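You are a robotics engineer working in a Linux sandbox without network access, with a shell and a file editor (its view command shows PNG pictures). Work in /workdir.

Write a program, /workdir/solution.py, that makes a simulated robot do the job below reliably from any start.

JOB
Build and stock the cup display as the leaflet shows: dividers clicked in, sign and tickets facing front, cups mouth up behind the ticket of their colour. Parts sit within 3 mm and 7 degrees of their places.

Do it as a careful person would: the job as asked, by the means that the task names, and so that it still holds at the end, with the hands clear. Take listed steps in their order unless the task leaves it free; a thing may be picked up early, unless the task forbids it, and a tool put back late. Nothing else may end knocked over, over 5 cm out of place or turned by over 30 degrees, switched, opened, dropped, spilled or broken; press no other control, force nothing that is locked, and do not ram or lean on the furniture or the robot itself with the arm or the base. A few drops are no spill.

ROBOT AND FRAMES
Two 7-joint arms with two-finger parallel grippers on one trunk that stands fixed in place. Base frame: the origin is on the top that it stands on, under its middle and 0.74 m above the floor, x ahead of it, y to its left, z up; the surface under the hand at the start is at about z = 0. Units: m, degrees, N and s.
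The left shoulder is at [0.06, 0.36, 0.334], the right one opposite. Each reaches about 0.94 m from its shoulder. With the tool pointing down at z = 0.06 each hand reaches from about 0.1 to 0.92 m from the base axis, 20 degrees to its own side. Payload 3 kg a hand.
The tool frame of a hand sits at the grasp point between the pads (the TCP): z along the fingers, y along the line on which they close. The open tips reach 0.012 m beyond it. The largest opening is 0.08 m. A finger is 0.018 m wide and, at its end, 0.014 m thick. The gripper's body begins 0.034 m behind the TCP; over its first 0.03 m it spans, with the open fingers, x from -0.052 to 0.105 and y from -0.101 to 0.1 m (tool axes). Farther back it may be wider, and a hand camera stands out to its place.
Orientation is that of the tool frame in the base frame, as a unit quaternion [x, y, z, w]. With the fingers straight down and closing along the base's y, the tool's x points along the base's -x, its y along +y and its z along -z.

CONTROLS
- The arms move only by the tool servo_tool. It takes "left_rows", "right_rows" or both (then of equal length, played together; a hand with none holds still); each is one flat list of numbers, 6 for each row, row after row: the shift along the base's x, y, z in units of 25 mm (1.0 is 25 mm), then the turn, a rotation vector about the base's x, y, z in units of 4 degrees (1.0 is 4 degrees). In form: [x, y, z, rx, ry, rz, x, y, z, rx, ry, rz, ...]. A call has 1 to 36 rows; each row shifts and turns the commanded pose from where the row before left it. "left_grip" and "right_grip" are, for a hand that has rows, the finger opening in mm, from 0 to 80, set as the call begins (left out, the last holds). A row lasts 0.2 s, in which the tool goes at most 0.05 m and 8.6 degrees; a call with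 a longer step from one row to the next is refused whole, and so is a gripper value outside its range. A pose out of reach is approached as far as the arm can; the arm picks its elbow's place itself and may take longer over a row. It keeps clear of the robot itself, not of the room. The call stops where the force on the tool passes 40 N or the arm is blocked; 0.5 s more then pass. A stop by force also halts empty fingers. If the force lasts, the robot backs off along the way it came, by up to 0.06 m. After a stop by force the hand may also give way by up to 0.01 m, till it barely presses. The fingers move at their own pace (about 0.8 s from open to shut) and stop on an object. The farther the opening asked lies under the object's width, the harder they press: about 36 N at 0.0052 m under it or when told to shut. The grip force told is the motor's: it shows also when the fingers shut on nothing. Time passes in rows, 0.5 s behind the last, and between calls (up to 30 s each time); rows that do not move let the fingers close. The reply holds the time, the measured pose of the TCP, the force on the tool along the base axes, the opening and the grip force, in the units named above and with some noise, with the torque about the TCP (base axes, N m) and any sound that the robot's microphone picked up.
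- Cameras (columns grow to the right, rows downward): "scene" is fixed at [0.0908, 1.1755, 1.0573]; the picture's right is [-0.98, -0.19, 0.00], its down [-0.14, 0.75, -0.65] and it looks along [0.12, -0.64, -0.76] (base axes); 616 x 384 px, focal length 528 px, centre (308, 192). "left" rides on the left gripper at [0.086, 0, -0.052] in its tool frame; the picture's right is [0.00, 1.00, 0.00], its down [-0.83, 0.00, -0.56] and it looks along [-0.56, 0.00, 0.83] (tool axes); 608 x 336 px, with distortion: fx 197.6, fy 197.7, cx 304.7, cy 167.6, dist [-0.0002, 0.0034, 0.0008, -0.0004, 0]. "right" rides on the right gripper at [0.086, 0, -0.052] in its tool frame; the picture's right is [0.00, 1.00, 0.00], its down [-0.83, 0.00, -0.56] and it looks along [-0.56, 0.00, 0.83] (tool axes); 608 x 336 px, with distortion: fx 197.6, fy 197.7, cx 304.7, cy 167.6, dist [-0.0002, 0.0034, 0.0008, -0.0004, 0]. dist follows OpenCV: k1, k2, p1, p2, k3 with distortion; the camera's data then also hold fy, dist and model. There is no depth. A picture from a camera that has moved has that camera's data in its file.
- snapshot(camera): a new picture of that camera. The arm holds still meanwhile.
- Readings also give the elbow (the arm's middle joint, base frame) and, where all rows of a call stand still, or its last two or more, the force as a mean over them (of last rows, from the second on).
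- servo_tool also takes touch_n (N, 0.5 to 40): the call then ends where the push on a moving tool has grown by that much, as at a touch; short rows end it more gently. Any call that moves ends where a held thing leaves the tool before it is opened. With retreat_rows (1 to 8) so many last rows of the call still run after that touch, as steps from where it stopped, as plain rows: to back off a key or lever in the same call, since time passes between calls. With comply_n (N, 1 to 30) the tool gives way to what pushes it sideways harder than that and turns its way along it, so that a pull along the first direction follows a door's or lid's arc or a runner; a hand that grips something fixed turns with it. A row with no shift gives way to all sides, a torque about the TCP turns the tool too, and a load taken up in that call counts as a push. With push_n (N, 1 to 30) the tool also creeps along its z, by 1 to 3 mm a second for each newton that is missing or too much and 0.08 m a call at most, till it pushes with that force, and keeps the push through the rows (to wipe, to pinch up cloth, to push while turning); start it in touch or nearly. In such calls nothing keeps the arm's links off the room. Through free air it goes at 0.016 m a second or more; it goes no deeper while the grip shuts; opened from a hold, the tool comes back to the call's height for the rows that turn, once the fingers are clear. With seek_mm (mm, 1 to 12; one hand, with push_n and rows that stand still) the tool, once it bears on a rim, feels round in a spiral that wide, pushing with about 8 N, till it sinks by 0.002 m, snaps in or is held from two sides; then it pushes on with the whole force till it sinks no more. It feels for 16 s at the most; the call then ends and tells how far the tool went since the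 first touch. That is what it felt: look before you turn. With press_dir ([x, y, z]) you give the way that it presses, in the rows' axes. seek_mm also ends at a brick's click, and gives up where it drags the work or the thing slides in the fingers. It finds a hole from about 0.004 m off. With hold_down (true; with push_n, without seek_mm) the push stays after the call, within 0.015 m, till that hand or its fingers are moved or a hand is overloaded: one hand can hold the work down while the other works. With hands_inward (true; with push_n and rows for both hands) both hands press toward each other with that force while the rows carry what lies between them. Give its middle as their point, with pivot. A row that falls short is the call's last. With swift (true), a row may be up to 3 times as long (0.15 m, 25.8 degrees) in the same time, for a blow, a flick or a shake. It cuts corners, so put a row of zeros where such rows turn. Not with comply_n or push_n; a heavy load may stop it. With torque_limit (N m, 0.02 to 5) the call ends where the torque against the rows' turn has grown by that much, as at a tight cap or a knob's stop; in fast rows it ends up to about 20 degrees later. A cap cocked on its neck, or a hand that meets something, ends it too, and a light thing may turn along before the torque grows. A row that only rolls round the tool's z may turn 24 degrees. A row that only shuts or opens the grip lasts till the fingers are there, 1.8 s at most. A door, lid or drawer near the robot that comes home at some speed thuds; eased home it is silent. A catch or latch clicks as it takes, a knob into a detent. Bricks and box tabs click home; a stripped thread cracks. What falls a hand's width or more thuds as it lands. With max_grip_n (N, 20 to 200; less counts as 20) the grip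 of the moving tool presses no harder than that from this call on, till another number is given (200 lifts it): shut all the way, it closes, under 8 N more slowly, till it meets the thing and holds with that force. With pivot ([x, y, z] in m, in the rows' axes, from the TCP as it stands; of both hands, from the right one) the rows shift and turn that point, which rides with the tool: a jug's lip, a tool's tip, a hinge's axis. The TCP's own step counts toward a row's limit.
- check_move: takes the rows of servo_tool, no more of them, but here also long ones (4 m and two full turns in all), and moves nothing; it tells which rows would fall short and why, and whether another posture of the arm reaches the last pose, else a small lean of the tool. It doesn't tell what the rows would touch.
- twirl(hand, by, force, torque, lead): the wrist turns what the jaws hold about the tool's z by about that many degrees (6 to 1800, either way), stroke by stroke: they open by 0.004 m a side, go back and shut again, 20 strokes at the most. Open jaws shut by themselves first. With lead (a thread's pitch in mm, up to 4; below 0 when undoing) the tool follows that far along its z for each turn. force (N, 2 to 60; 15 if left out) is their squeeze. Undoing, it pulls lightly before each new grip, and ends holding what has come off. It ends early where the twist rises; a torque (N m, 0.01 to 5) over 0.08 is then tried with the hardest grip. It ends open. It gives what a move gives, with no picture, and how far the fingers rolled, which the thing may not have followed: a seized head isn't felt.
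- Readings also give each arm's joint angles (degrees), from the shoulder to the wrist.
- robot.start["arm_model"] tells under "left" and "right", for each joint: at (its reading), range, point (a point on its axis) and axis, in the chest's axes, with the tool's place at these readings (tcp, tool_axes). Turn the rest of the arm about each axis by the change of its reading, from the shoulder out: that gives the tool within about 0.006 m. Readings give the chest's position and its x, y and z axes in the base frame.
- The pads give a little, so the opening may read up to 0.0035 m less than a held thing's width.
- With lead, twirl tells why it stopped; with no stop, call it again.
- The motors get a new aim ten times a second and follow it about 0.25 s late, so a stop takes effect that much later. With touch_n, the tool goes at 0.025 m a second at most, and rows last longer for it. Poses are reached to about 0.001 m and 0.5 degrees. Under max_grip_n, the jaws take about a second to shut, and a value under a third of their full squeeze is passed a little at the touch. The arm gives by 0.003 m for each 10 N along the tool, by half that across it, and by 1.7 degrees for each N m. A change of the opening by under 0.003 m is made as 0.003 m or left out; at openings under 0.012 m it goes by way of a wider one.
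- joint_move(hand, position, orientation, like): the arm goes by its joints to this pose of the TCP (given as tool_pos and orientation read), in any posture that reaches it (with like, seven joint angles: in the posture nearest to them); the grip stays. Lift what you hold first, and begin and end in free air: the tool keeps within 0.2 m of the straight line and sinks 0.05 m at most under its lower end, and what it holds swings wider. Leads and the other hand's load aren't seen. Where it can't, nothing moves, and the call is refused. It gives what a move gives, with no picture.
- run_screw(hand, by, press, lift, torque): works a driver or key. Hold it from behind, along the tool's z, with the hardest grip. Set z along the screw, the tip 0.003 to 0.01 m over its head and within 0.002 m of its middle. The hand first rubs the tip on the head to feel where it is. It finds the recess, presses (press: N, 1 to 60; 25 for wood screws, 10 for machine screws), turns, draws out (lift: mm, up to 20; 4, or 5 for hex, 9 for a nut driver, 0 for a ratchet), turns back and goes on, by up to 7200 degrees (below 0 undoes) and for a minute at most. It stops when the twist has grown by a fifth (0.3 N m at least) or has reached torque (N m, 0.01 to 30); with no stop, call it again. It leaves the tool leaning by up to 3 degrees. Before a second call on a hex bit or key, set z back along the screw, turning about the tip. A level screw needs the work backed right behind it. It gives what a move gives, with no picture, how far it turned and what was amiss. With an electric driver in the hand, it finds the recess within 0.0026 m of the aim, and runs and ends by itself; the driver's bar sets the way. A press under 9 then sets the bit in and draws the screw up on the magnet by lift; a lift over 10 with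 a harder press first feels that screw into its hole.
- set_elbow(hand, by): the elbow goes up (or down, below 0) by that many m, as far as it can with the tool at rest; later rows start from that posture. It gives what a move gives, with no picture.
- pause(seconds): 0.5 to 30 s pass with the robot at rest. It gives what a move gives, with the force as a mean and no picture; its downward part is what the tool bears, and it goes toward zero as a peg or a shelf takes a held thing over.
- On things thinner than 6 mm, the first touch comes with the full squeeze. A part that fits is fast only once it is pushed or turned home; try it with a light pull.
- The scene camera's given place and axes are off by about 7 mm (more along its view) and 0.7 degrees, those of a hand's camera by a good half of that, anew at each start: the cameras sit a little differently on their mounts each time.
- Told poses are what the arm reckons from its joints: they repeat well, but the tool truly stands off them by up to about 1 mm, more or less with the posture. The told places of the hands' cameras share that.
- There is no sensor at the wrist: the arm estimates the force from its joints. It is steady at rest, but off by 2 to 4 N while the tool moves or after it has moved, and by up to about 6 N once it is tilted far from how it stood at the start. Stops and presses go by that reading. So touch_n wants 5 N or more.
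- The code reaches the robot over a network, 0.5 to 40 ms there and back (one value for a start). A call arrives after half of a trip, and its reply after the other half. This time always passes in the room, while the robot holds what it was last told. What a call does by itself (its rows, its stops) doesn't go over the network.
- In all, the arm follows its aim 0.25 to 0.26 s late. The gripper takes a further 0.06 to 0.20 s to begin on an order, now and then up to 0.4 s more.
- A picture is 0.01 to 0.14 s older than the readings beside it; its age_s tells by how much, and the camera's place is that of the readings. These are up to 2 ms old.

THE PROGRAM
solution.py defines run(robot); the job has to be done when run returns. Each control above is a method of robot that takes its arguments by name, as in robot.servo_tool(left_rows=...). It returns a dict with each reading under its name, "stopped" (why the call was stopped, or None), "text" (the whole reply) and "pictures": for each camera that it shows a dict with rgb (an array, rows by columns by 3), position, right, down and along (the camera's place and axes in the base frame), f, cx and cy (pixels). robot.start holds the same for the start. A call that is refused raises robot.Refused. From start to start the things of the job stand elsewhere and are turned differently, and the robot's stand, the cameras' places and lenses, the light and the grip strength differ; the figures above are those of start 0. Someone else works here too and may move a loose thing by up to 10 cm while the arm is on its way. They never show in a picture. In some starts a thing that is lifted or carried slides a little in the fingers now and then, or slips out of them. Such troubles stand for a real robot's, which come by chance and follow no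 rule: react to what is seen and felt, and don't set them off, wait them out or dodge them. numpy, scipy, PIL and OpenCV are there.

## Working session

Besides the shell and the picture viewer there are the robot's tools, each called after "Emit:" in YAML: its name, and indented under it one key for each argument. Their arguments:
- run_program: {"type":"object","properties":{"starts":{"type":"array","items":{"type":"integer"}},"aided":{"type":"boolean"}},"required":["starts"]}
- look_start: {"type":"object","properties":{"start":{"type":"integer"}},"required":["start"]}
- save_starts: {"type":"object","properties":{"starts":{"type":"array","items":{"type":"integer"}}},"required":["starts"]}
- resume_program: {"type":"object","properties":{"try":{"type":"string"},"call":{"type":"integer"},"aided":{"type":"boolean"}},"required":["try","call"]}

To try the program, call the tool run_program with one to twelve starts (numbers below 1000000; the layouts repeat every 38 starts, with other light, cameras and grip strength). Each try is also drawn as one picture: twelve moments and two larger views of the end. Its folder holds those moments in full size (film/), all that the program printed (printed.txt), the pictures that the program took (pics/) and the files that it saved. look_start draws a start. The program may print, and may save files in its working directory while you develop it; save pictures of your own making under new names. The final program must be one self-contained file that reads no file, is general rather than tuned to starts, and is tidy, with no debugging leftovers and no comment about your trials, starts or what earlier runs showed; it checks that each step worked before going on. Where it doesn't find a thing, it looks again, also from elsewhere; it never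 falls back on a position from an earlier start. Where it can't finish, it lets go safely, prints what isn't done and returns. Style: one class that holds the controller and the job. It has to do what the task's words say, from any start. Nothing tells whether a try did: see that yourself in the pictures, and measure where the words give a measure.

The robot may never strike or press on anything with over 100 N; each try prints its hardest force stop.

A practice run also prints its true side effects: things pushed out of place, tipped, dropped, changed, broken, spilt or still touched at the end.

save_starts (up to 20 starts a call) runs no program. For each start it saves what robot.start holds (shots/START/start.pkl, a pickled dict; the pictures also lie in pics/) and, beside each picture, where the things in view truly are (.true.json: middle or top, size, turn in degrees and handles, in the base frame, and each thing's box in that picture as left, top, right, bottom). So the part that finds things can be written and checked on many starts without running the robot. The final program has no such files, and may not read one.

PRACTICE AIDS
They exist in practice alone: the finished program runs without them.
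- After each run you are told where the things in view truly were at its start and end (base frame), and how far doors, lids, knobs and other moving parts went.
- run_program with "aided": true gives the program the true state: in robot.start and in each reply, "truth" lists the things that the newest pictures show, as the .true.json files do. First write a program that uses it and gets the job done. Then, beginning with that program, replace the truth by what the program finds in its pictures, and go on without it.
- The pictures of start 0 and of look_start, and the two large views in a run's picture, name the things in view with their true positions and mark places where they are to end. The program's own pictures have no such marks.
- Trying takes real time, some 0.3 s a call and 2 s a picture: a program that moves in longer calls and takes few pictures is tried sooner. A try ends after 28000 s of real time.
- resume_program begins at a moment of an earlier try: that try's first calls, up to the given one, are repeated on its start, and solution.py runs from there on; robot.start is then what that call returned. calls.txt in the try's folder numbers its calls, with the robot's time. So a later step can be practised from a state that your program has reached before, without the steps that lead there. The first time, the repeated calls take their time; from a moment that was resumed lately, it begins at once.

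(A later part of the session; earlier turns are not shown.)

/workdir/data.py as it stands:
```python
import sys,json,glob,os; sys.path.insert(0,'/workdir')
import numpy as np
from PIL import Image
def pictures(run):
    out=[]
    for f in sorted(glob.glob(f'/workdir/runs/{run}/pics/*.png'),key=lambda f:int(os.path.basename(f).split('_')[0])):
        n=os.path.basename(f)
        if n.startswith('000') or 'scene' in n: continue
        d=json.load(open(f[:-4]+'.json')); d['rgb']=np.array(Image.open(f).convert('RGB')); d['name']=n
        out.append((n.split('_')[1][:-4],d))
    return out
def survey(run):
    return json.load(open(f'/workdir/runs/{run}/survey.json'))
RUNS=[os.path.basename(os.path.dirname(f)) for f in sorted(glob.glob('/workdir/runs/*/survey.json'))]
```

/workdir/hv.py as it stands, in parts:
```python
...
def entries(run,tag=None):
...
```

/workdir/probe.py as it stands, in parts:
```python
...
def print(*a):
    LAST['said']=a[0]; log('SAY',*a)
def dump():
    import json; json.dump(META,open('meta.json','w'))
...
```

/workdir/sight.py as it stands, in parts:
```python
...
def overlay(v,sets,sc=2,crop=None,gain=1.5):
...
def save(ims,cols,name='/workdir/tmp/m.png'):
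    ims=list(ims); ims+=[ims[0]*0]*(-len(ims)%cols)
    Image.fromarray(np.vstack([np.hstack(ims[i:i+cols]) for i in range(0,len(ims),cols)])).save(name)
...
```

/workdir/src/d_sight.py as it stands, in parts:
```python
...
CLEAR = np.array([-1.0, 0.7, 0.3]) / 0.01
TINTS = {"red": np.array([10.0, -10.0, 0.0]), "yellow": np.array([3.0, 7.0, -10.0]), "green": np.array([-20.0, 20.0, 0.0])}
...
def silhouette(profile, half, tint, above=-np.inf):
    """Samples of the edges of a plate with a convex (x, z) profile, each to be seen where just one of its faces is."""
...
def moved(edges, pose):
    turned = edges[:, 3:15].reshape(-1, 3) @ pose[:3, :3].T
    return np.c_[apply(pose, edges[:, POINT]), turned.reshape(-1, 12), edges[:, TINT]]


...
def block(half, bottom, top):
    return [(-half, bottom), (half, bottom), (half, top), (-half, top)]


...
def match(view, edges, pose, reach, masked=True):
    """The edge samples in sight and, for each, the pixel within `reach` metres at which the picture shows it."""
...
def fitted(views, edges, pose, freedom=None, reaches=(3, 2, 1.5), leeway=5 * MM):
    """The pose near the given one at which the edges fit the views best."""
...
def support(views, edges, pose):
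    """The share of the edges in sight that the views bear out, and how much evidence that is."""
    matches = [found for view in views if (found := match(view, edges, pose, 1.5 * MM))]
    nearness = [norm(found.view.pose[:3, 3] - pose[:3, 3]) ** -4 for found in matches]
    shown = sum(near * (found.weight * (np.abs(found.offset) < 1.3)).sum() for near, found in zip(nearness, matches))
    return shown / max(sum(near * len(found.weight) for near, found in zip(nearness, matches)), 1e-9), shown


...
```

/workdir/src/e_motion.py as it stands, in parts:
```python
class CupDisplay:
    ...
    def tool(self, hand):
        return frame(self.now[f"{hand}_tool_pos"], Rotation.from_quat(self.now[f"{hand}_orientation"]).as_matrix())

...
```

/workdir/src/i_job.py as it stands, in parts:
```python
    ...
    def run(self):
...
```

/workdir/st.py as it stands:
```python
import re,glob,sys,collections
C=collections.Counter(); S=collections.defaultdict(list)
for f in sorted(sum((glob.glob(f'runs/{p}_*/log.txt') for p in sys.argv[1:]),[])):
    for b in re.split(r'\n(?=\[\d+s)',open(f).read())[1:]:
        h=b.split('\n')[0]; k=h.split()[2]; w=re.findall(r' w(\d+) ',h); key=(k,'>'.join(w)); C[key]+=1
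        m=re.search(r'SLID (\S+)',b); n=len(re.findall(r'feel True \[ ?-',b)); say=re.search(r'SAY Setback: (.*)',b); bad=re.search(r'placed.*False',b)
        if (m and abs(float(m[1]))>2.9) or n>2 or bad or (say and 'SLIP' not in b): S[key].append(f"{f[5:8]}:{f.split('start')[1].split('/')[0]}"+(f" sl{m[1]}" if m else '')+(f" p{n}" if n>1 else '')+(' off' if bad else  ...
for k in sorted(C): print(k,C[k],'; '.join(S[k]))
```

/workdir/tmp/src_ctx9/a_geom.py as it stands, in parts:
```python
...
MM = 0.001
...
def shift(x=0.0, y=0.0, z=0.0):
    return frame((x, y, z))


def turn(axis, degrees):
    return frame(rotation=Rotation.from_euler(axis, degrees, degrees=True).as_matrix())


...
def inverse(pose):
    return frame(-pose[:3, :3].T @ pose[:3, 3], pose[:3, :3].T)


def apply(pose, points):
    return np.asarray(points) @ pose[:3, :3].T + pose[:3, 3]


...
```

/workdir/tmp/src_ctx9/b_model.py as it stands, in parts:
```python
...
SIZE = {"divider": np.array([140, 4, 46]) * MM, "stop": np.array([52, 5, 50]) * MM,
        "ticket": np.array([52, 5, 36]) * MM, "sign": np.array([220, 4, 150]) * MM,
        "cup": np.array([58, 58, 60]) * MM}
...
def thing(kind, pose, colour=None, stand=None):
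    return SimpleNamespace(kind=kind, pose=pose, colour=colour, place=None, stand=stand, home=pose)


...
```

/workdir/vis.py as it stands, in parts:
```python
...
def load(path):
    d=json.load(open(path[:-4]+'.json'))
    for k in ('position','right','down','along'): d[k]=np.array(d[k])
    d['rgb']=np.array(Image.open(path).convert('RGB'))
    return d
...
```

```bash
cd /workdir; cat src/i_job.py z_run.py; echo ------; cat dev.py; echo -----; cat probe.py; echo ----; cat held.py; echo -----; cat hv3.py; echo ----; cat hv.py; echo ---; cat slips.py
```

```text
    # ------------------------------------------------------------ the job

    def free_hands(self):
        """Gets the hands clear and empty."""
        for hand in HANDS:
            self.servo(hand, rest=2)
            if self.tool(hand)[2, 3] < 0.1 or self.load[hand]:
                self.rise(hand, 0.05)
            with contextlib.suppress(RuntimeError):
                self.check_load(hand)
            if self.load[hand]:
                self.put_back(hand)

    def recover(self):
        """Frees the hands and looks where things are now: round the place of the setback, then all over the bench."""
        x, y = self.at_work
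        self.free_hands()
        self.take_stock(self.look_round(x, y), (x - 0.16, y - 0.16), (x + 0.16, y + 0.16))
        for kind in self.missing():
            self.search_fallen(kind, self.last_had.setdefault(kind, np.array([x, y])))
        if self.missing():
            self.take_stock(self.look_over_bench(self.random.uniform(-40, 40)), *BENCH)
        self.last_had = {kind: spot for kind, spot in self.last_had.items() if kind in self.missing()}
        self.just_looked = True

    def do_step(self, kind):
        """Brings the parts of one kind to their places, with a few attempts for each."""
        attempts, upset = 0, False
        while (left := len(self.open_places(kind))) and attempts < ATTEMPTS:
            try:
                if upset:
                    self.recover()
                upset = False
                if kind in ("stop", "ticket") and self.rack and (drag := self.plan_drag(self.rack)):
                    self.drag(drag)
                self.carry_out(self.plan_next(kind))
            except (RuntimeError, self.robot.Refused) as setback:
                print(f"Setback: {setback}.")
                self.shunned.append(self.last_goal)
                upset = True
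            attempts += 1
            if len(self.open_places(kind)) < left:
                attempts, self.berth, self.shunned = 0, 0.0, []
        if upset:
            self.free_hands()

    def withdraw(self, hand):
        """Lowers whatever the hand still holds until it bears on something, lets go and raises the arm."""
        if self.load[hand]:
            self.servo(hand, shift(z=-self.tool(hand)[2, 3]) @ self.aim[hand], touch_n=6)
            self.set_opening(hand, self.opening(hand) + 12 * MM)
            self.load[hand] = None
        if self.tool(hand)[2, 3] < 0.1:
            self.rise(hand, 0.08)
        self.park(hand)

    def run(self):
        try:
            self.survey()
            for kind in KIT:
                self.do_step(kind)
                for _ in range(2 if kind in ("cup", "sign") else 0):
                    if not self.review_cups():
                        break
                    self.do_step("cup")
        except (RuntimeError, self.robot.Refused) as failure:
            print(f"Stopping: {failure}.")
        for hand in HANDS:
            with contextlib.suppress(RuntimeError, self.robot.Refused):
                self.withdraw(hand)
        left = [" ".join(filter(None, (place.colour, place.kind))) for place in self.places if not place.item]
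        print("The display is built and stocked." if self.places and not left else f"Not done: {', '.join(left) or 'all'}.")


def run(robot):
    CupDisplay(robot).run()
------


# ======== development only
import time as _time, pickle as _pickle, traceback as _tb
np.set_printoptions(suppress=True,linewidth=200)
_LOG=None
def log(*a):
    global _LOG
    if _LOG is None: _LOG=open('log.txt','w')
    _LOG.write(' '.join(str(x) for x in a)+'\n'); _LOG.flush()
def mm(v): return (np.asarray(v)*1000).round(1)
def extra(s): return [l[:90] for l in s.now['text'].split('\n') if not l.startswith(('left_','right_','time_s','chest','left joints','right joints','stop'))]
def show(s,h,tag=''):
    d,r=step_between(s.aim[h],s.tool(h))
    log(tag,h[0],mm(s.tool(h)[:3,3]),'e',mm(d),r.round(1),'F',np.round(s.now[h+'_ft_force']).astype(int),'w',mm(s.opening(h)),(s.now['stopped'] or '')[:110],extra(s) or '')
def truth_of(reply):
    T=reply.get('truth',[]); return T['things'] if isinstance(T,dict) else T
def truth_things(T):
    out=[]
    for t in T:
        n=t['name'];c=t['centre'];col=next((k for k in LANES if k in n),None); it=None
        if 'divider' in n: it=thing('divider',planar(c[0],c[1],t['yaw']+90,c[2])@turn('x',t['tilt']*(t['tilt']>45)))
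        elif 'front stop' in n: it=thing('stop',planar(c[0],c[1],t['yaw']+180,c[2]))
        elif 'price ticket' in n: it=thing('ticket',planar(c[0],c[1],t['yaw']+180,c[2]),col)
        elif n=='header sign': it=thing('sign',planar(c[0],c[1],t['yaw']+180,c[2]))
        elif n.startswith('small') and n.endswith('cup'): it=thing('cup',planar(c[0],c[1],0,c[2]),col)
        if it: it.raw=(t['yaw'],t['tilt']); out.append(it)
    return out
def hdesc(h):
    h=SimpleNamespace(**vars(h))
    z=h.pose[:3,2]
    return f"w{h.width*1000:.0f} lean{np.degrees(np.arccos(min(1,-z[2]))):.0f} at{mm(h.pose[:3,3]).astype(int).tolist()} op{h.opening*1000:.0f}".replace(', ',',')
def desc(p):
    if not p: return None
    return f"{p.item.kind} {p.item.colour or ''} {mm(p.item.pose[:2,3])} {p.hand[0]} {hdesc(p.hold)}"+(f" -> {hdesc(p.leave.hold)}" if p.meeting else '')+f" to {mm(p.leave.end[:2,3])} side{p.leave.side} c{p.cost:.1f}"
def camera_pose(position,azimuth,lean):
    return frame(position)@turn('z',azimuth)@turn('y',34-lean)@DOWN@shift(*-CAMERA[:3,3])
def trace():
    "log every low servo call"
    old=CupDisplay.servo
    def servo(s,hand,*poses,**k):
        r=old(s,hand,*poses,**k); c=getattr(s,'ctx',None)
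        if c:
            end,side=c; L=s.load[hand]; P=inverse(end)@s.tool(hand)@L.pose
            log('   ',mm(slot_offsets(L.item.kind,side,P)),'rot',Rotation.from_matrix(P[:3,:3]).as_rotvec(degrees=True).round(1),'F',(end[:3,:3].T@s.now[hand+'_ft_force']).round().astype(int),'w',mm(s.opening(hand)),'seek' if 'seek_mm' in k else '',(s.now['stopped'] or '')[29:60],[e for e in extra(s) if 'heard' in e] or '')
        elif s.now['stopped'] or extra(s): show(s,hand,'  !')
        return r
    CupDisplay.servo=servo
    ins=CupDisplay.insert
    def insert(s,hand,end,side):
        s.ctx=(end,side)
        try: return ins(s,hand,end,side)
        finally: s.ctx=None
    CupDisplay.insert=insert
    co=CupDisplay.carry_out
    def carry_out(s,p):
        log(f"[{s.now['time_s']:.0f}s {_time.time()-T0:.0f}r]",desc(p)); return co(s,p)
    CupDisplay.carry_out=carry_out
T0=_time.time()
def complete(things):
    "fill in the rack, the holder and cards missing from the truth"
    t=next((t for t in things if t.kind=='ticket'),None)
    if t is None: return things
    R=t.pose@shift(-{'green':1,'red':0,'yellow':-1}[t.colour]*.068,-.024); R[2,3]=0
    new=[thing('ticket',R@shift(k*.068,.024,.023),c) for c,k in (('green',1),('red',0),('yellow',-1))]+[thing('stop',R@shift(k*.068,-.024,.03)) for k in (1,0,-1)]
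    keep=[]
    for t in things+new:
        if not any(o.kind==t.kind and norm(o.pose[:3,3]-t.pose[:3,3])<.006 for o in keep): keep.append(t)
    keep.append(thing('rack',R))
    for t in keep:
        if t.kind in('stop','ticket') and np.abs(apply(inverse(R),t.pose[:3,3])[:2]).tolist()<[.08,.03] and abs(apply(inverse(R),t.pose[:3,3])[1])<.03: t.stand=keep[-1]
    for t in things:
        if t.kind=='sign': H=t.pose.copy(); H[2,3]=0; keep.append(thing('holder',H)); break
    return keep
-----
SEEN={}; LIMIT=2500
_look=CupDisplay.look
def look(s,h):
    class R:
        def __getattr__(_,n): return getattr(robot,n)
        def snapshot(_,camera):
            r=robot.snapshot(camera=camera); LAST['keys']=list(r); s.truth=truth_things(truth_of(r))
            for t in truth_of(r): SEEN[(t['name'],tuple(t['centre']))]=t
            return r
    robot,s.robot=s.robot,R()
    try: v=_look(s,h)
    finally: s.robot=robot
    META.append(dict(h=h,opening=v.opening,pose=v.pose.tolist(),tool=v.tool.tolist(),tag=getattr(s,'tag',''),load=s.load[h] and (s.load[h].item.kind,s.load[h].item.colour,s.load[h].pose.tolist()),
                     things=[(t.kind,t.colour,t.pose.tolist(),bool(t.place)) for t in s.things],truth=[(t.kind,t.colour,t.pose.tolist(),t.raw) for t in s.truth]))
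    return v
META=[]; LAST={}
def print(*a):
    LAST['said']=a[0]; log('SAY',*a)
def dump():
    import json; json.dump(META,open('meta.json','w'))
def nearest(seen,item,pos):
    c=[t for t in seen if t.kind==item.kind and t.colour==item.colour]
    return min(c,key=lambda t:norm(t.pose[:3,3]-pos),default=None)
def err(seen,item,P=None):
    P=item.pose if P is None else P; t=nearest(seen,item,P[:3,3])
    if not t or norm(t.pose[:3,3]-P[:3,3])>.03: return None,'?'
    d=P[:3,:3].T@(t.pose[:3,3]-P[:3,3]); return norm(d),f"{mm(d).tolist()} y{(yaw_of(t.pose)-yaw_of(P)+90)%180-90 if item.kind!='cup' else 0:.0f} t{t.raw[1]}".replace(', ',',')
def wrap(name,after,before=None):
    old=getattr(CupDisplay,name)
    def f(s,*a,**k):
        s.tag=name; b=before and before(s,*a); r=old(s,*a,**k); s.result,s.before=r,b; after(s,*a); return r
    setattr(CupDisplay,name,f)
_support=support
def support(*a):
    LAST['share']=r=_support(*a); return r
def after_survey(s):
    T=truth_things(SEEN.values()); E=[err(T,t) for t in s.things if t.kind in KIT]
    log('SURVEY tray',mm(s.tray.pose[:2,3]),'%.2f'%yaw_of(s.tray.pose),'missing',s.missing(),'maxerr',mm(max([e for e,_ in E if e is not None] or [0])),'unmatched',sum(e is None for e,_ in E),'fixtures',len(s.fixtures),'lying',sum(t.kind=='divider' and not upright(t) for t in s.things),f"{s.now['time_s']:.0f}s {_time.time()-T0:.0f}r")
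def after_again(s,h,item): log('  seen',item.kind,err(s.truth,item)[1],'share %.2f'%LAST['share'][0])
def after_placed(s,h,item):
    if item.kind in('divider','stop'): s.look(h)
    e,t=err(s.truth,item,s.before); log('  placed',item.kind,t,'fit',mm((inverse(s.before)@item.pose)[:3,3]),'share %.2f'%LAST['share'][0],s.result,'BAD' if e and e>.0027 else ''); dump()
CupDisplay.look=look
wrap('survey',after_survey); wrap('look_again',after_again); wrap('check_placed',after_placed,lambda s,h,item:item.pose)
_rec=CupDisplay.recover
def recover(s):
    log(f"  RECOVER {s.now['time_s']:.0f}s",LAST.get('said'),(s.now['stopped'] or '')[:90],[(h[0],mm(s.tool(h)[:3,3]),mm(s.opening(h))) for h in HANDS if s.tool(h)[2,3]<.4]); s.tag='recover'; SEEN.clear(); old=list(s.things)
    try: _rec(s)
    finally: dump()
    for t in truth_things(SEEN.values()):
        e=min((norm(o.pose[:3,3]-t.pose[:3,3]) for o in old if o.kind==t.kind),default=1)
        if e>.004: log('    truth',t.kind,t.colour,mm(t.pose[:3,3]),t.raw,'off',mm(e),'now',mm(min((norm(o.pose[:3,3]-t.pose[:3,3]) for o in s.things if o.kind==t.kind),default=1)))
    log('    missing',s.missing())
CupDisplay.recover=recover
def after_review(s):
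    T=truth_things(SEEN.values()); log('REVIEW',[(p.kind[0],err(T,p.item,p.pose)[1]) for p in s.places if p.item and (err(T,p.item,p.pose)[0] or 0)>.002],'open',len(s.open_places('cup')),'seen',sum(err(T,p.item,p.pose)[0] is not None for p in s.places if p.item)); dump()
wrap('review_cups',after_review,lambda s:SEEN.clear())
_feel=CupDisplay.feel
def feel(s,h,goal):
    c,s.ctx=getattr(s,'ctx',None),None; s.quiet=[]
    try: r=_feel(s,h,goal)
    finally: q,s.quiet,s.ctx=s.quiet,None,c
    if c:
        end,side=c; L=s.load[h]; log('    feel',r,mm(slot_offsets(L.item.kind,side,inverse(end)@s.tool(h)@L.pose)),q)
    else: log('    feel',r,'left',mm(s.tool(h)[2,3]-goal[2,3]),q)
    return r
CupDisplay.feel=feel
_servo=CupDisplay.servo
def servo(s,h,*poses,**k):
    z=s.tool(h)[2,3]; sn=s.snapped; r=_servo(s,h,*poses,**k); heard=[e for e in extra(s) if 'heard' in e]
    if getattr(s,'quiet',None) is not None:
        if k.get('rest'): s.quiet.append((float(mm(z-s.tool(h)[2,3])),round(s.now[h+'_ft_force'][2])))
        if heard: s.quiet.append(heard)
    elif getattr(s,'tag','')=='click_in' and k.get('rest')==2: log('    press',mm(s.tool(h)[2,3]),np.round(s.now[h+'_ft_force']).astype(int),heard or '')
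    elif getattr(s,'ctx',None) and k.get('touch_n')==5:
        end,side=s.ctx; L=s.load[h]; log('    along',r,mm(slot_offsets(L.item.kind,side,inverse(end)@s.tool(h)@L.pose)))
    elif s.now['stopped'] or extra(s): show(s,h,'  !')
    return r
CupDisplay.servo=servo
_insert=CupDisplay.insert
def insert(s,hand,end,side):
    s.ctx=(end,side); p=s.load[hand].pose; L=s.load[hand]
    try: return _insert(s,hand,end,side)
    finally:
        s.ctx=None; d=(inverse(p)@L.pose)[2,3]
        if abs(d)>.002: log('    SLID',mm(d))
CupDisplay.insert=insert
wrap('click_in',lambda *a:None)
_co=CupDisplay.carry_out
def carry_out(s,p):
    if s.now['time_s']>LIMIT: raise SystemExit(LAST['keys'])
    log(f"[{s.now['time_s']:.0f}s {_time.time()-T0:.0f}r]",desc(p)); return _co(s,p)
CupDisplay.carry_out=carry_out
def run(robot):
    s=CupDisplay(robot); LAST['s']=s
    try:
        s.run()
    except BaseException: log('CRASH',_tb.format_exc()[-700:])
    dump(); log('end',s.now['time_s'],round(_time.time()-T0),'placed',sum(bool(p.item) for p in s.places))
_fs=fallen_sightings
def fallen_sightings(views,name,spot,radius):
    r=_fs(views,name,spot,radius)
    log('     ','far' if radius>.1 else 'close',name,len(views),mm(spot).round(),[(mm(f.pose[:3,3]).round().astype(int).tolist(),int(np.degrees(np.arccos(np.clip(f.pose[2,2],-1,1)))),round(float(f.merit),2)) for f in r[:1]])
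    for m in META[-len(views):] if views else []: m['fall']=(name,list(spot),radius,len(META)); m['raw']=list(SEEN.values())
    return r
----
_ins2=CupDisplay.insert
def insert(s,hand,end,side):
    s.tag='held'; s.look(hand); dump(); return _ins2(s,hand,end,side)
CupDisplay.insert=insert
-----
from hv import *
import glob,time,re
def hanging(view,item,pose,tint):
    length,thickness,height=SIZE[item.kind]/MM/2
    edges=silhouette(block(length,-height,height),thickness,TINTS.get(item.colour,tint))
    edges=edges[(np.abs(edges[:,5])<.5)|(edges[:,2]<(height-16)*MM)]
    top=shift(z=(height-6)*MM)
    fits=[fitted([view],edges,pose@shift(z=-slide*MM)@top@turn('x',swing)@inverse(top),np.diag([.1,1,1,40,2,2]),(4,3,2,1.5,1)) for slide in (0,5) for swing in (0,12,-12)]
    pose=max(fits,key=lambda p:support([view],edges,p)[1])
    return pose,support([view],edges,pose)[0]
rng=np.random.default_rng(0)
for r in sorted(glob.glob('runs/050*')):
  r=r[5:]; L=re.split(r'\n(?=\[\d+s)',open(f'runs/{r}/log.txt').read())[1:]; L=[b for b in L if re.match(r'\S+ \S+ (stop|ticket).* w52 .*side-?1',b) and 'feel' in b]; out=[]
  V=[v for v in entries(r,('held',)) if v.m['opening']>.04]
  for v,b in zip(V,L):
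    k,c,P=v.m['load']; P=v.tool@np.array(P); v.free[:]=1; it=thing(k,P,c); h=SIZE[k][2]/2
    f=re.findall(r'feel (?:True|False) \[ *(\S+) +(\S+) +([-\d.]+)',b); s=f"{k[0]} felt across {f[-1][1]} rim {f[0][2]} n{len(f)}:"
    for tint in ([CLEAR,-2*WARM] if k=='stop' else [CLEAR]):
        p,sh=hanging(v,it,P,tint); D=inverse(P)@p
        top=shift(z=h-.006); p2,_=hanging(v,it,P@shift(z=rng.uniform(0,.007))@top@turn('x',rng.uniform(-15,15))@inverse(top),tint)
        s+=f" b{(1000*(apply(D,(0,0,-h))+(0,0,h))).round(1)} r{Rotation.from_matrix(D[:3,:3]).as_rotvec(degrees=True).round(0)} s{sh:.2f} d{1000*norm(apply(p,(0,0,-h))-apply(p2,(0,0,-h))):.1f} |"
    print(r[-3:],re.sub(' +',' ',s))
----
from sight import *
import json
def entries(run,tag=None):
    M=json.load(open(f'/workdir/runs/{run}/meta.json')); P=list(pictures(run))
    P=P[-len(M):] if len(P)>len(M) and all(m['h']==h for m,(h,_) in zip(M,P[-len(M):])) else P
    out=[]
    for m,(h,d) in zip(M,P):
        if tag and m['tag'] not in tag: continue
        assert h==m['h']
        tool=np.array(m['tool']) if 'tool' in m else told(d)@inverse(CAMERA); mount=inverse(tool)@np.array(m['pose'])
        v=view_of(h,d,tool,mount,m['opening'],hand_spheres(m['opening'])); v.rgb=d['rgb']; v.name=d['name']; v.m=m; v.d=d; v.mount=mount
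        v.truth=[thing(k,np.array(p),c) for k,c,p,r in m['truth']]
        v.things=[thing(k,np.array(p),c) for k,c,p,r in m['things']]
        for t,r in zip(v.things,m['things']): t.place=r[3]
        out.append(v)
    return out
---
LIMIT=1900; RNG=None; PLAN={}; CHANCE={'divider':.3,'stop':.35,'ticket':.45,'cup':.15,'sign':.3}
def lose(s,h):
    L=s.load[h]; log('   SLIP',L.item.kind,PLAN.pop('mode'),mm((s.tool(h)@L.pose)[:3,3]))
    _servo(s,h,rest=3,opening=L.hold.width+4*MM); _servo(s,h,rest=2,opening=L.hold.width+10*MM)
    L.hold=copy.copy(L.hold); L.hold.width=.2; s.check_load(h)
_pick=CupDisplay.pick
def pick(s,p):
    PLAN.clear(); k=p.item.kind
    if RNG.random()<CHANCE[k] and not getattr(s,'cool',0): PLAN['mode']=RNG.choice(['above','entry'] if k=='sign' else ['lift','carry','carry','above','entry']); s.cool=2
    else: s.cool=max(getattr(s,'cool',0)-1,0)
    _pick(s,p)
    if PLAN.get('mode')=='lift': lose(s,p.hand)
CupDisplay.pick=pick
_put=CupDisplay.put
def put(s,leave):
    h=leave.hand
    if PLAN.get('mode')=='carry':
        way=[s.joints(h)]+s.route(h,leave.joints); i=RNG.integers(len(way)-1); s.travel(h,way[i]+RNG.uniform(.2,.8)*(way[i+1]-way[i])); lose(s,h)
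    if PLAN.get('mode') in('above','entry'):
        s.travel(h,leave.joints)
        if PLAN['mode']=='entry': s.servo(h,shift(z=-.025)@s.aim[h],touch_n=8)
        lose(s,h)
    _put(s,leave)
CupDisplay.put=put
_run=run
def run(robot):
    global RNG
    RNG=np.random.default_rng(int(abs(robot.start['left_tool_pos'][1])*1e4)+int(robot.start['pictures']['left']['f']*100)); _run(robot)
```

```bash
cd /workdir; python3 st.py 048 050 2>&1 | tail -30; cat hv2.py; sed -n 1,40p sight.py | cut -c1-200
```

```text
('cup', '3') 129 048:100 not show where it was.; 048:101 off; 048:101 ng a cup to its place.; 048:102 out of the right hand.; 048:105  out of the left hand.; 048:107 ght hand missed a cup.; 048:110 off; 050:112 eft hand missed a cup.; 050:114 eft hand missed a cup.; 050:117 out of the right hand.
('divider', '4') 76 048:103  out of the left hand.; 048:109 out of the right hand.; 048:111 sl-16.8
('divider', '46>4') 10 048:108 not show where it was.; 048:109  out of the left hand.; 050:117 hand missed a divider.
('sign', '4') 21 050:112 off; 050:117  out of the left hand.
('stop', '5') 33 050:117 sl-10.3
('stop', '52') 27 048:102 sl-2.3 p4; 050:114 sl-3.1
('ticket', '5') 3 
('ticket', '52') 63 048:101 p4; 048:102 sl-4.1 p9 off; 048:102  hand missed a ticket.; 048:103 way for the right arm.; 048:104 p4; 048:105  hand missed a ticket.; 048:105 p3; 048:111 sl-3.2; 050:115 sl-3.2
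from hv import *
V=[v for r in sys.argv[1:] for v in entries(r,('held',))]
tiles=[]
for v in V:
    k=v.m['load'][0]; t=cv2.resize(np.ascontiguousarray(v.rgb[60:336,184:424,::-1]),None,fx=.9,fy=.9); cv2.putText(t,k,(2,12),0,.4,(0,255,255)); tiles.append(t)
while len(tiles)%6: tiles.append(0*tiles[0])
cv2.imwrite('/workdir/tmp/v.png',np.vstack([np.hstack(tiles[i:i+6]) for i in range(0,len(tiles),6)]))
from data import *
from solution import *
import solution as S
def told(d): return frame(d['position'],Rotation.from_matrix(np.array([d[n] for n in ('right','down','along')]).T).as_matrix())
def views_of(run,mounts=None):
    mounts=mounts or {h:CAMERA for h in HANDS}
    V=[]
    for h,d in pictures(run):
        v=view_of(h,d,told(d)@inverse(CAMERA),mounts[h],.08,hand_spheres(.08)); v.rgb=d['rgb']; v.name=d['name']; V.append(v)
    return V
def overlay(v,sets,sc=2,crop=None,gain=1.5):
    im=cv2.resize(np.clip(v.rgb*gain,0,255).astype(np.uint8),None,fx=sc,fy=sc,interpolation=cv2.INTER_CUBIC); allp=[]
    for e,pose in sets:
        m=match(v,e,pose,.002)
        if not m: continue
        p=project(v,apply(pose,m.points)); allp.append(p)
        for q,n,w,o in zip(p,m.normals,m.weight,m.offset):
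            t=n[::-1]*(1,-1)*.7; f=lambda a:tuple(np.round(((a+.5)*sc-.5)*16).astype(int))
            cv2.line(im,f(q-t),f(q+t),(0,255,0) if w>.4 and abs(o)<1.3 else (255,0,255),1,cv2.LINE_AA,4)
    if crop:
        c=np.vstack(allp).mean(0) if allp else np.array([304,168]); c=np.clip(c,np.array(crop)/2,np.array([608,336])-np.array(crop)/2)
        x,y=((c-np.array(crop)/2)*sc).astype(int); im=im[y:y+crop[1]*sc,x:x+crop[0]*sc]
    return im[::-1,::-1]
def save(ims,cols,name='/workdir/tmp/m.png'):
    ims=list(ims); ims+=[ims[0]*0]*(-len(ims)%cols)
    Image.fromarray(np.vstack([np.hstack(ims[i:i+cols]) for i in range(0,len(ims),cols)])).save(name)
import pickle
def cal(run):
    V=views_of(run); calibrated(V); e=looks('tray').edges
    c=candidates(V,e,(.1,-.6),(.6,.8),np.arange(-20,21,2),1); M,tray=calibrated(V,fitted(V,e,c[0][1])); return V,M,tray
def line_offsets(samples):
    "samples: (view, edges, pose); mean outward offset in mm of each model line"
    acc={}
    for v,e,p in samples:
        m=match(v,e,p,.003)
        if not m: continue
        err,own,_=misfit(m,p); E=e[m.seen]
        for r,er,o,w in zip(E,err,own,m.weight):
            t=r[TANGENT]; key=tuple(((r[POINT]-t*dot(r[POINT],t))*1000).round(0)+0.)+tuple(np.abs(t).round(0))
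            acc.setdefault(key,[]).append(np.r_[er,w,o[:3]])
```

```bash
cd /workdir; cat > hv4.py <<'E'
from hv import *
import glob,re
def data():
  for r in sorted(glob.glob('runs/050*')):
    r=r[5:]; L=re.split(r'\n(?=\[\d+s)',open(f'runs/{r}/log.txt').read())[1:]; L=[b for b in L if re.match(r'\S+ \S+ (stop|ticket).* w52 .*side-?1',b) and 'feel' in b]
    V=[v for v in entries(r,('held',)) if v.m['opening']>.04]
    for v,b in zip(V,L):
        k,c,P=v.m['load']; v.free[:]=1; v.item=thing(k,v.tool@np.array(P),c); v.f=re.findall(r'feel (?:True|False) \[ *(\S+) +(\S+) +([-\d.]+)',b); v.run=r; v.desc=b.split('\n')[0]
        yield v
if __name__=='__main__':
  D=list(data()); pickle.dump(D,open('tmp/held.pkl','wb')); ims=[]
  for v in D[:40:3][:12]:
    l,t,h=SIZE[v.item.kind]/MM/2
    e=silhouette(block(l,-h,h),t,TINTS.get(v.item.colour,CLEAR))
    ims.append(overlay(v,[(e,v.item.pose)],sc=2,crop=(190,150),gain=1.2))
  save(ims,4); print(len(D))
E
python3 hv4.py
```

```text
33
```

View /workdir/tmp/m.png

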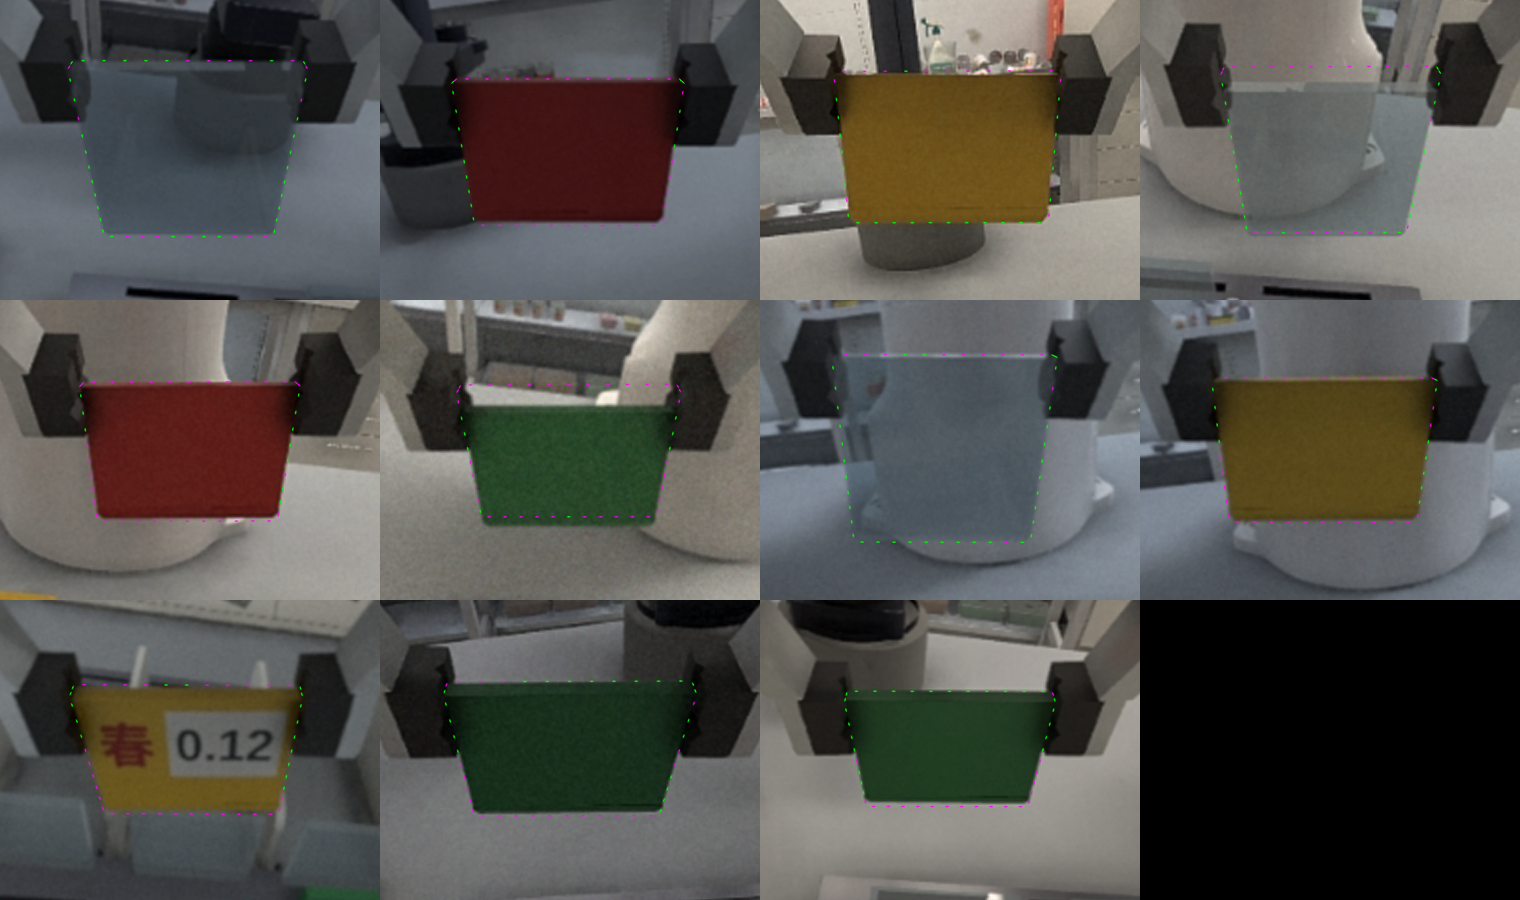

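```bash
cd /workdir; cat > hv5.py <<'E'
from hv import *
def hanging(view,item,xfree=.3):
    length,thickness,height=SIZE[item.kind]/MM/2
    view=copy.copy(view); lin=np.exp(view.image); view.image=lin/np.median(lin,(0,1))
    edges=silhouette(block(length,-height,height),thickness,TINTS.get(item.colour,CLEAR))
    edges=edges[(np.abs(edges[:,5])<.5)|(edges[:,2]<(height-16)*MM)]
    edges=edges[np.abs(edges[:,4])<.5]
    top=shift(z=(height-6)*MM); pose=item.pose@top; edges=moved(edges,inverse(top))
    fits=[fitted([view],edges,pose@shift(z=-slide*MM)@turn('x',swing),np.diag([.1,xfree,1,40,2,2]),(4,3,2,1.5,1)) for slide in (0,5) for swing in (0,12,-12)]
    pose=max(fits,key=lambda p:support([view],edges,p)[1])
    return pose@inverse(top),support([view],edges,pose)[0]
D=pickle.load(open('tmp/held.pkl','rb')); rng=np.random.default_rng(0)
for v in D:
    it=v.item; P=it.pose; h=SIZE[it.kind][2]/2; f=v.f; s=f"{v.run[-3:]} {it.kind[0]} acr {f[-1][1]:>4} rim {f[0][2]:>4} n{len(f)}:"
    for xf in (.02,.1):
        p,sh=hanging(v,it,xf); d=inverse(P)@p
        s+=f" b{(1000*(apply(d,(0,0,-h))+(0,0,h))).round(1)[1:]} r{Rotation.from_matrix(d[:3,:3]).as_rotvec(degrees=True).round(0)} s{sh:.2f} |"
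    import re; print(re.sub(' +',' ',s))
E
python3 hv5.py
```

```text
112 s acr 0.4 rim 1.1 n3: b[ 1.1 -0. ] r[ 1. -0. 0.] s0.79 | b[ 1.1 -0. ] r[ 2. -0. 0.] s0.79 |
112 t acr 0.2 rim 1.8 n3: b[1.1 0.7] r[ 4. -0. 0.] s0.66 | b[1.1 0.6] r[ 4. -0. 0.] s0.66 |
112 t acr 0.1 rim 1.9 n3: b[2. 0.7] r[6. 0. 0.] s0.74 | b[2. 0.7] r[6. 0. 0.] s0.74 |
112 t acr -0. rim 1.6 n3: b[2. 0.4] r[6. 0. 0.] s0.70 | b[2. 0.4] r[6. 0. 0.] s0.70 |
113 s acr -0.4 rim 1.1 n3: b[ 1.9 -0.2] r[ 3. 0. -0.] s0.66 | b[ 1.9 -0.2] r[ 2. 0. -0.] s0.66 |
113 t acr -1.4 rim 1.3 n5: b[2.7 0.3] r[ 5. -0. 0.] s0.55 | b[2.7 0.3] r[ 5. -0. 0.] s0.55 |
113 t acr -1. rim 1. n3: b[ 2.8 -0.6] r[ 7. -0. 0.] s0.72 | b[ 2.8 -0.6] r[ 7. -0. 0.] s0.72 |
113 t acr -0.6 rim 1.1 n3: b[-0.2 0.1] r[-2. -0. -0.] s0.81 | b[-0.2 -0. ] r[-2. -0. -0.] s0.81 |
114 s acr 0.6 rim -3.1 n3: b[ 0.7 -4.4] r[ 2. -0. -0.] s0.82 | b[ 0.7 -4.4] r[ 2. -0. -0.] s0.82 |
114 s acr 0.3 rim -2.6 n3: b[ 2.3 -3.5] r[3. 0. 0.] s0.85 | b[ 2.3 -3.5] r[3. 0. 0.] s0.85 |
114 t acr -0.2 rim 1.7 n3: b[ 4.1 -0.8] r[ 9. -0. -0.] s0.56 | b[ 4.1 -0.8] r[ 9. -0. -0.] s0.56 |
114 t acr 1.3 rim 1.1 n4: b[ 3.9 -0.3] r[ 9. -0. 0.] s0.76 | b[ 3.9 -0.3] r[ 9. -0. 0.] s0.76 |
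114 t acr 0.2 rim 1. n3: b[2.5 0.2] r[ 7. -0. 0.] s0.71 | b[2.5 0.2] r[ 7. -0. 0.] s0.71 |
115 s acr -0.2 rim -2.9 n3: b[ 1.8 -4.6] r[ 2. -0. -0.] s0.80 | b[ 1.8 -4.6] r[ 2. -0. -0.] s0.80 |
115 s acr 0.3 rim 1.8 n3: b[ 1.4 -0.4] r[ 2. 0. -0.] s0.71 | b[ 1.4 -0.4] r[ 2. 0. -0.] s0.71 |
115 t acr 0. rim -3.2 n3: b[ 2.4 -5.1] r[ 5. 0. -0.] s0.65 | b[ 2.4 -5.1] r[ 5. 0. -0.] s0.65 |
115 t acr -1.7 rim -2.1 n5: b[ 4.3 -3.5] r[ 9. -0. -0.] s0.73 | b[ 4.3 -3.5] r[ 9. -0. -0.] s0.73 |
115 t acr 0.4 rim 1.3 n3: b[ 2.2 -0.3] r[ 6. 0. -0.] s0.67 | b[ 2.2 -0.3] r[ 6. 0. -0.] s0.67 |
116 s acr 0.2 rim 1.5 n3: b[ 2. -0.4] r[ 4. 0. -0.] s0.86 | b[ 2. -0.4] r[ 4. 0. -0.] s0.86 |
116 s acr 0.2 rim 0.7 n3: b[ 1.6 -1. ] r[2. 0. 0.] s0.75 | b[ 1.6 -0.9] r[2. 0. 0.] s0.75 |
116 t acr -0.3 rim 1.8 n3: b[1.8 0.6] r[5. 0. 0.] s0.71 | b[1.9 0.5] r[5. 0. 0.] s0.71 |
116 t acr 0.2 rim 1.8 n3: b[2.1 0.1] r[ 6. -0. 0.] s0.72 | b[2.1 0.1] r[ 6. -0. 0.] s0.72 |
116 t acr -0.1 rim 1.2 n3: b[ 2.2 -0.1] r[ 6. 0. -0.] s0.70 | b[ 2.3 -0.1] r[ 6. 0. -0.] s0.70 |
117 t acr -0.3 rim 1.4 n3: b[2.2 0.4] r[ 4. 0. -0.] s0.57 | b[2.2 0.4] r[ 4. 0. -0.] s0.57 |
117 t acr 0.2 rim 0.5 n3: b[-2. -0.1] r[-6. -0. -0.] s0.73 | b[-2.1 -0.2] r[-5. -0. -0.] s0.73 |
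117 t acr -0.3 rim 1.2 n3: b[-1.3 -0.2] r[-5. -0. -0.] s0.69 | b[-1.4 -0.2] r[-4. -0. -0.] s0.69 |
118 s acr 0.2 rim 1.3 n3: b[1.6 0. ] r[ 2. -0. -0.] s0.74 | b[1.5 0.1] r[ 2. -0. -0.] s0.78 |
118 t acr 0. rim 1.6 n3: b[1.6 0.5] r[ 5. -0. 0.] s0.61 | b[1.7 0.4] r[ 5. -0. 0.] s0.61 |
118 t acr 0.1 rim 1.7 n3: b[1.8 0.5] r[ 6. -0. 0.] s0.77 | b[1.8 0.5] r[ 6. -0. 0.] s0.77 |
118 t acr -0.2 rim 1.7 n3: b[2.9 0.3] r[ 8. -0. 0.] s0.74 | b[2.9 0.3] r[ 8. -0. 0.] s0.74 |
119 t acr -0.5 rim 1.5 n3: b[2. 0.6] r[ 6. 0. -0.] s0.59 | b[2.1 0.5] r[ 6. 0. -0.] s0.59 |
119 t acr 1.9 rim 1.4 n4: b[ 1.1 -1.2] r[ 3. 0. -0.] s0.73 | b[ 1. -1.1] r[ 3. 0. -0.] s0.73 |
119 t acr 0.1 rim -0.1 n3: b[ 1.6 -0.6] r[ 5. 0. -0.] s0.68 | b[ 1.6 -0.6] r[ 5. 0. -0.] s0.68 |
```

```bash
cd /workdir; cat > hv5.py <<'E'
from hv import *
def hanging(view,item,m,lin=True,sides=True):
    length,thickness,height=SIZE[item.kind]/MM/2
    if lin: view=copy.copy(view); lin=np.exp(view.image); view.image=lin/np.median(lin,(0,1))
    edges=silhouette(block(length+m[0],-height-m[1],height+m[1]),thickness,TINTS.get(item.colour,CLEAR))
    edges=edges[(np.abs(edges[:,5])<.5)|(edges[:,2]<(height-16)*MM)]
    edges=edges[np.abs(edges[:,4])<.5]
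    top=shift(z=(height-6)*MM); pose=item.pose@top; edges=moved(edges,inverse(top))
    fits=[fitted([view],edges,pose@shift(z=-slide*MM)@turn('x',swing),np.diag([.1,.02,1,40,2,2]),(4,3,2,1.5,1)) for slide in (0,5) for swing in (0,12,-12)]
    pose=max(fits,key=lambda p:support([view],edges,p)[1])
    return pose@inverse(top),support([view],edges,pose)[0]
D=pickle.load(open('tmp/held.pkl','rb'))
# raw per-line offsets at the nominal pose (pixels, + = inward)
for v in D:
    it=v.item; l,t,h=SIZE[it.kind]/MM/2; out=f"{v.run[-3:]} {it.kind[0]} {(it.colour or '-')[0]} rim {v.f[0][2]:>4} acr {v.f[-1][1]:>4}"
    for lin in (0,1):
        w=copy.copy(v)
        if lin: a=np.exp(v.image); w.image=a/np.median(a,(0,1))
        e=silhouette(block(l,-h,h),t,TINTS.get(it.colour,CLEAR)); m=match(w,e,it.pose,.002); E=e[m.seen]
        sel={'top':(np.abs(E[:,3])>.5)&(E[:,2]>0),'bot':(np.abs(E[:,3])>.5)&(E[:,2]<0),'lo':(np.abs(E[:,5])>.5)&(E[:,2]<(-h+12)*MM),'mid':(np.abs(E[:,5])>.5)&(E[:,2]>(-h+12)*MM)&(E[:,2]<(h-16)*MM)}
        out+=' |'+' '.join(f"{k} {np.average(m.offset[s],weights=m.weight[s]+1e-9):5.1f}" for k,s in sel.items())
    print(out)
E
python3 hv5.py
```

```text
112 s - rim  1.1 acr  0.4 |top  -0.7 bot   1.4 lo   0.3 mid   0.3 |top   0.2 bot   1.3 lo   0.0 mid   0.1
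112 t g rim  1.8 acr  0.2 |top   0.7 bot   2.3 lo   0.9 mid   0.8 |top   0.3 bot   1.9 lo   0.4 mid   0.2
112 t y rim  1.9 acr  0.1 |top   0.2 bot   2.6 lo   1.6 mid   1.0 |top  -1.6 bot   2.3 lo   0.9 mid   0.5
112 t r rim  1.6 acr  -0. |top   1.8 bot   2.7 lo   1.1 mid   1.1 |top  -0.5 bot   2.0 lo   0.7 mid   0.6
113 s - rim  1.1 acr -0.4 |top  -1.6 bot   1.5 lo   0.4 mid   0.5 |top  -0.3 bot   1.0 lo  -0.4 mid  -0.1
113 t g rim  1.3 acr -1.4 |top   0.4 bot   3.2 lo   1.8 mid   1.7 |top  -0.1 bot   3.2 lo   1.4 mid   1.5
113 t y rim   1. acr  -1. |top   2.2 bot   0.5 lo   1.2 mid   1.0 |top   1.7 bot   0.0 lo   0.8 mid   0.5
113 t r rim  1.1 acr -0.6 |top   2.8 bot   0.3 lo  -0.5 mid  -0.1 |top   2.4 bot   0.3 lo  -0.3 mid  -0.1
114 s - rim -3.1 acr  0.6 |top   0.3 bot  -1.7 lo  -0.0 mid  -0.2 |top   0.3 bot  -1.2 lo  -0.3 mid  -0.5
114 s - rim -2.6 acr  0.3 |top  -1.5 bot  -1.6 lo   0.8 mid   0.9 |top  -1.6 bot  -1.7 lo   0.6 mid   0.7
114 t g rim  1.7 acr -0.2 |top  -0.3 bot  -3.2 lo   1.8 mid   1.6 |top  -0.4 bot   3.4 lo   1.3 mid   1.2
114 t y rim  1.1 acr  1.3 |top   2.2 bot   2.2 lo   2.0 mid   1.7 |top   1.3 bot   1.7 lo   1.5 mid   1.2
114 t r rim   1. acr  0.2 |top   1.8 bot   2.3 lo   1.5 mid   1.3 |top   0.2 bot   1.8 lo   0.8 mid   0.7
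115 s - rim -2.9 acr -0.2 |top   0.1 bot   1.0 lo   0.6 mid   0.4 |top  -0.0 bot   1.1 lo   0.4 mid   0.2
115 s - rim  1.8 acr  0.3 |top   0.4 bot   0.8 lo   0.5 mid   0.6 |top   0.6 bot   0.5 lo  -0.2 mid   0.4
115 t g rim -3.2 acr   0. |top   1.8 bot  -2.1 lo   1.4 mid   1.6 |top   2.1 bot   1.0 lo   0.9 mid   0.9
115 t y rim -2.1 acr -1.7 |top   0.4 bot  -2.4 lo   2.3 mid   2.2 |top   0.1 bot  -2.8 lo   1.6 mid   1.7
115 t r rim  1.3 acr  0.4 |top   2.3 bot   1.5 lo   1.3 mid   1.3 |top   1.1 bot   1.0 lo   0.7 mid   0.8
116 s - rim  1.5 acr  0.2 |top   1.5 bot   1.1 lo   0.3 mid   0.3 |top   1.0 bot   1.0 lo   0.1 mid   0.1
116 s - rim  0.7 acr  0.2 |top   1.4 bot   0.6 lo   0.7 mid   0.4 |top   1.5 bot   0.2 lo   0.5 mid   0.2
116 t g rim  1.8 acr -0.3 |top   0.9 bot   3.2 lo   1.4 mid   1.4 |top   0.4 bot   2.5 lo   1.0 mid   0.8
116 t y rim  1.8 acr  0.2 |top   1.8 bot   1.8 lo   1.6 mid   1.4 |top  -0.0 bot   1.3 lo   0.8 mid   0.6
116 t r rim  1.2 acr -0.1 |top   2.1 bot   1.9 lo   1.7 mid   1.6 |top   0.7 bot   1.4 lo   1.0 mid   1.0
117 t g rim  1.4 acr -0.3 |top  -0.2 bot   3.3 lo   1.7 mid   1.4 |top  -0.6 bot   2.9 lo   1.0 mid   1.0
117 t y rim  0.5 acr  0.2 |top   2.0 bot   2.4 lo   1.5 mid   1.3 |top   1.6 bot   1.9 lo   1.1 mid   0.9
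117 t r rim  1.2 acr -0.3 |top   2.4 bot   1.7 lo   1.0 mid   0.7 |top   2.0 bot   1.1 lo   0.4 mid   0.3
118 s - rim  1.3 acr  0.2 |top  -0.6 bot   1.8 lo   0.5 mid   0.0 |top  -0.2 bot   1.9 lo   0.2 mid  -0.3
118 t g rim  1.6 acr   0. |top   1.0 bot   2.8 lo   1.3 mid   1.4 |top   0.6 bot   2.4 lo   0.9 mid   1.4
118 t y rim  1.7 acr  0.1 |top   0.6 bot   2.4 lo   1.7 mid   1.4 |top  -1.2 bot   1.9 lo   1.0 mid   0.7
118 t r rim  1.7 acr -0.2 |top   0.7 bot   3.1 lo   2.0 mid   1.5 |top  -0.4 bot   2.7 lo   1.6 mid   1.3
119 t g rim  1.5 acr -0.5 |top   0.5 bot   3.1 lo   1.5 mid   1.4 |top   0.3 bot   2.6 lo   1.1 mid   1.1
119 t y rim  1.4 acr  1.9 |top   3.7 bot   0.8 lo   0.4 mid   0.4 |top   2.9 bot  -0.1 lo  -0.4 mid  -0.3
119 t r rim -0.1 acr  0.1 |top   3.3 bot   1.7 lo   1.1 mid   1.2 |top   2.6 bot   0.9 lo   0.4 mid   0.5
```

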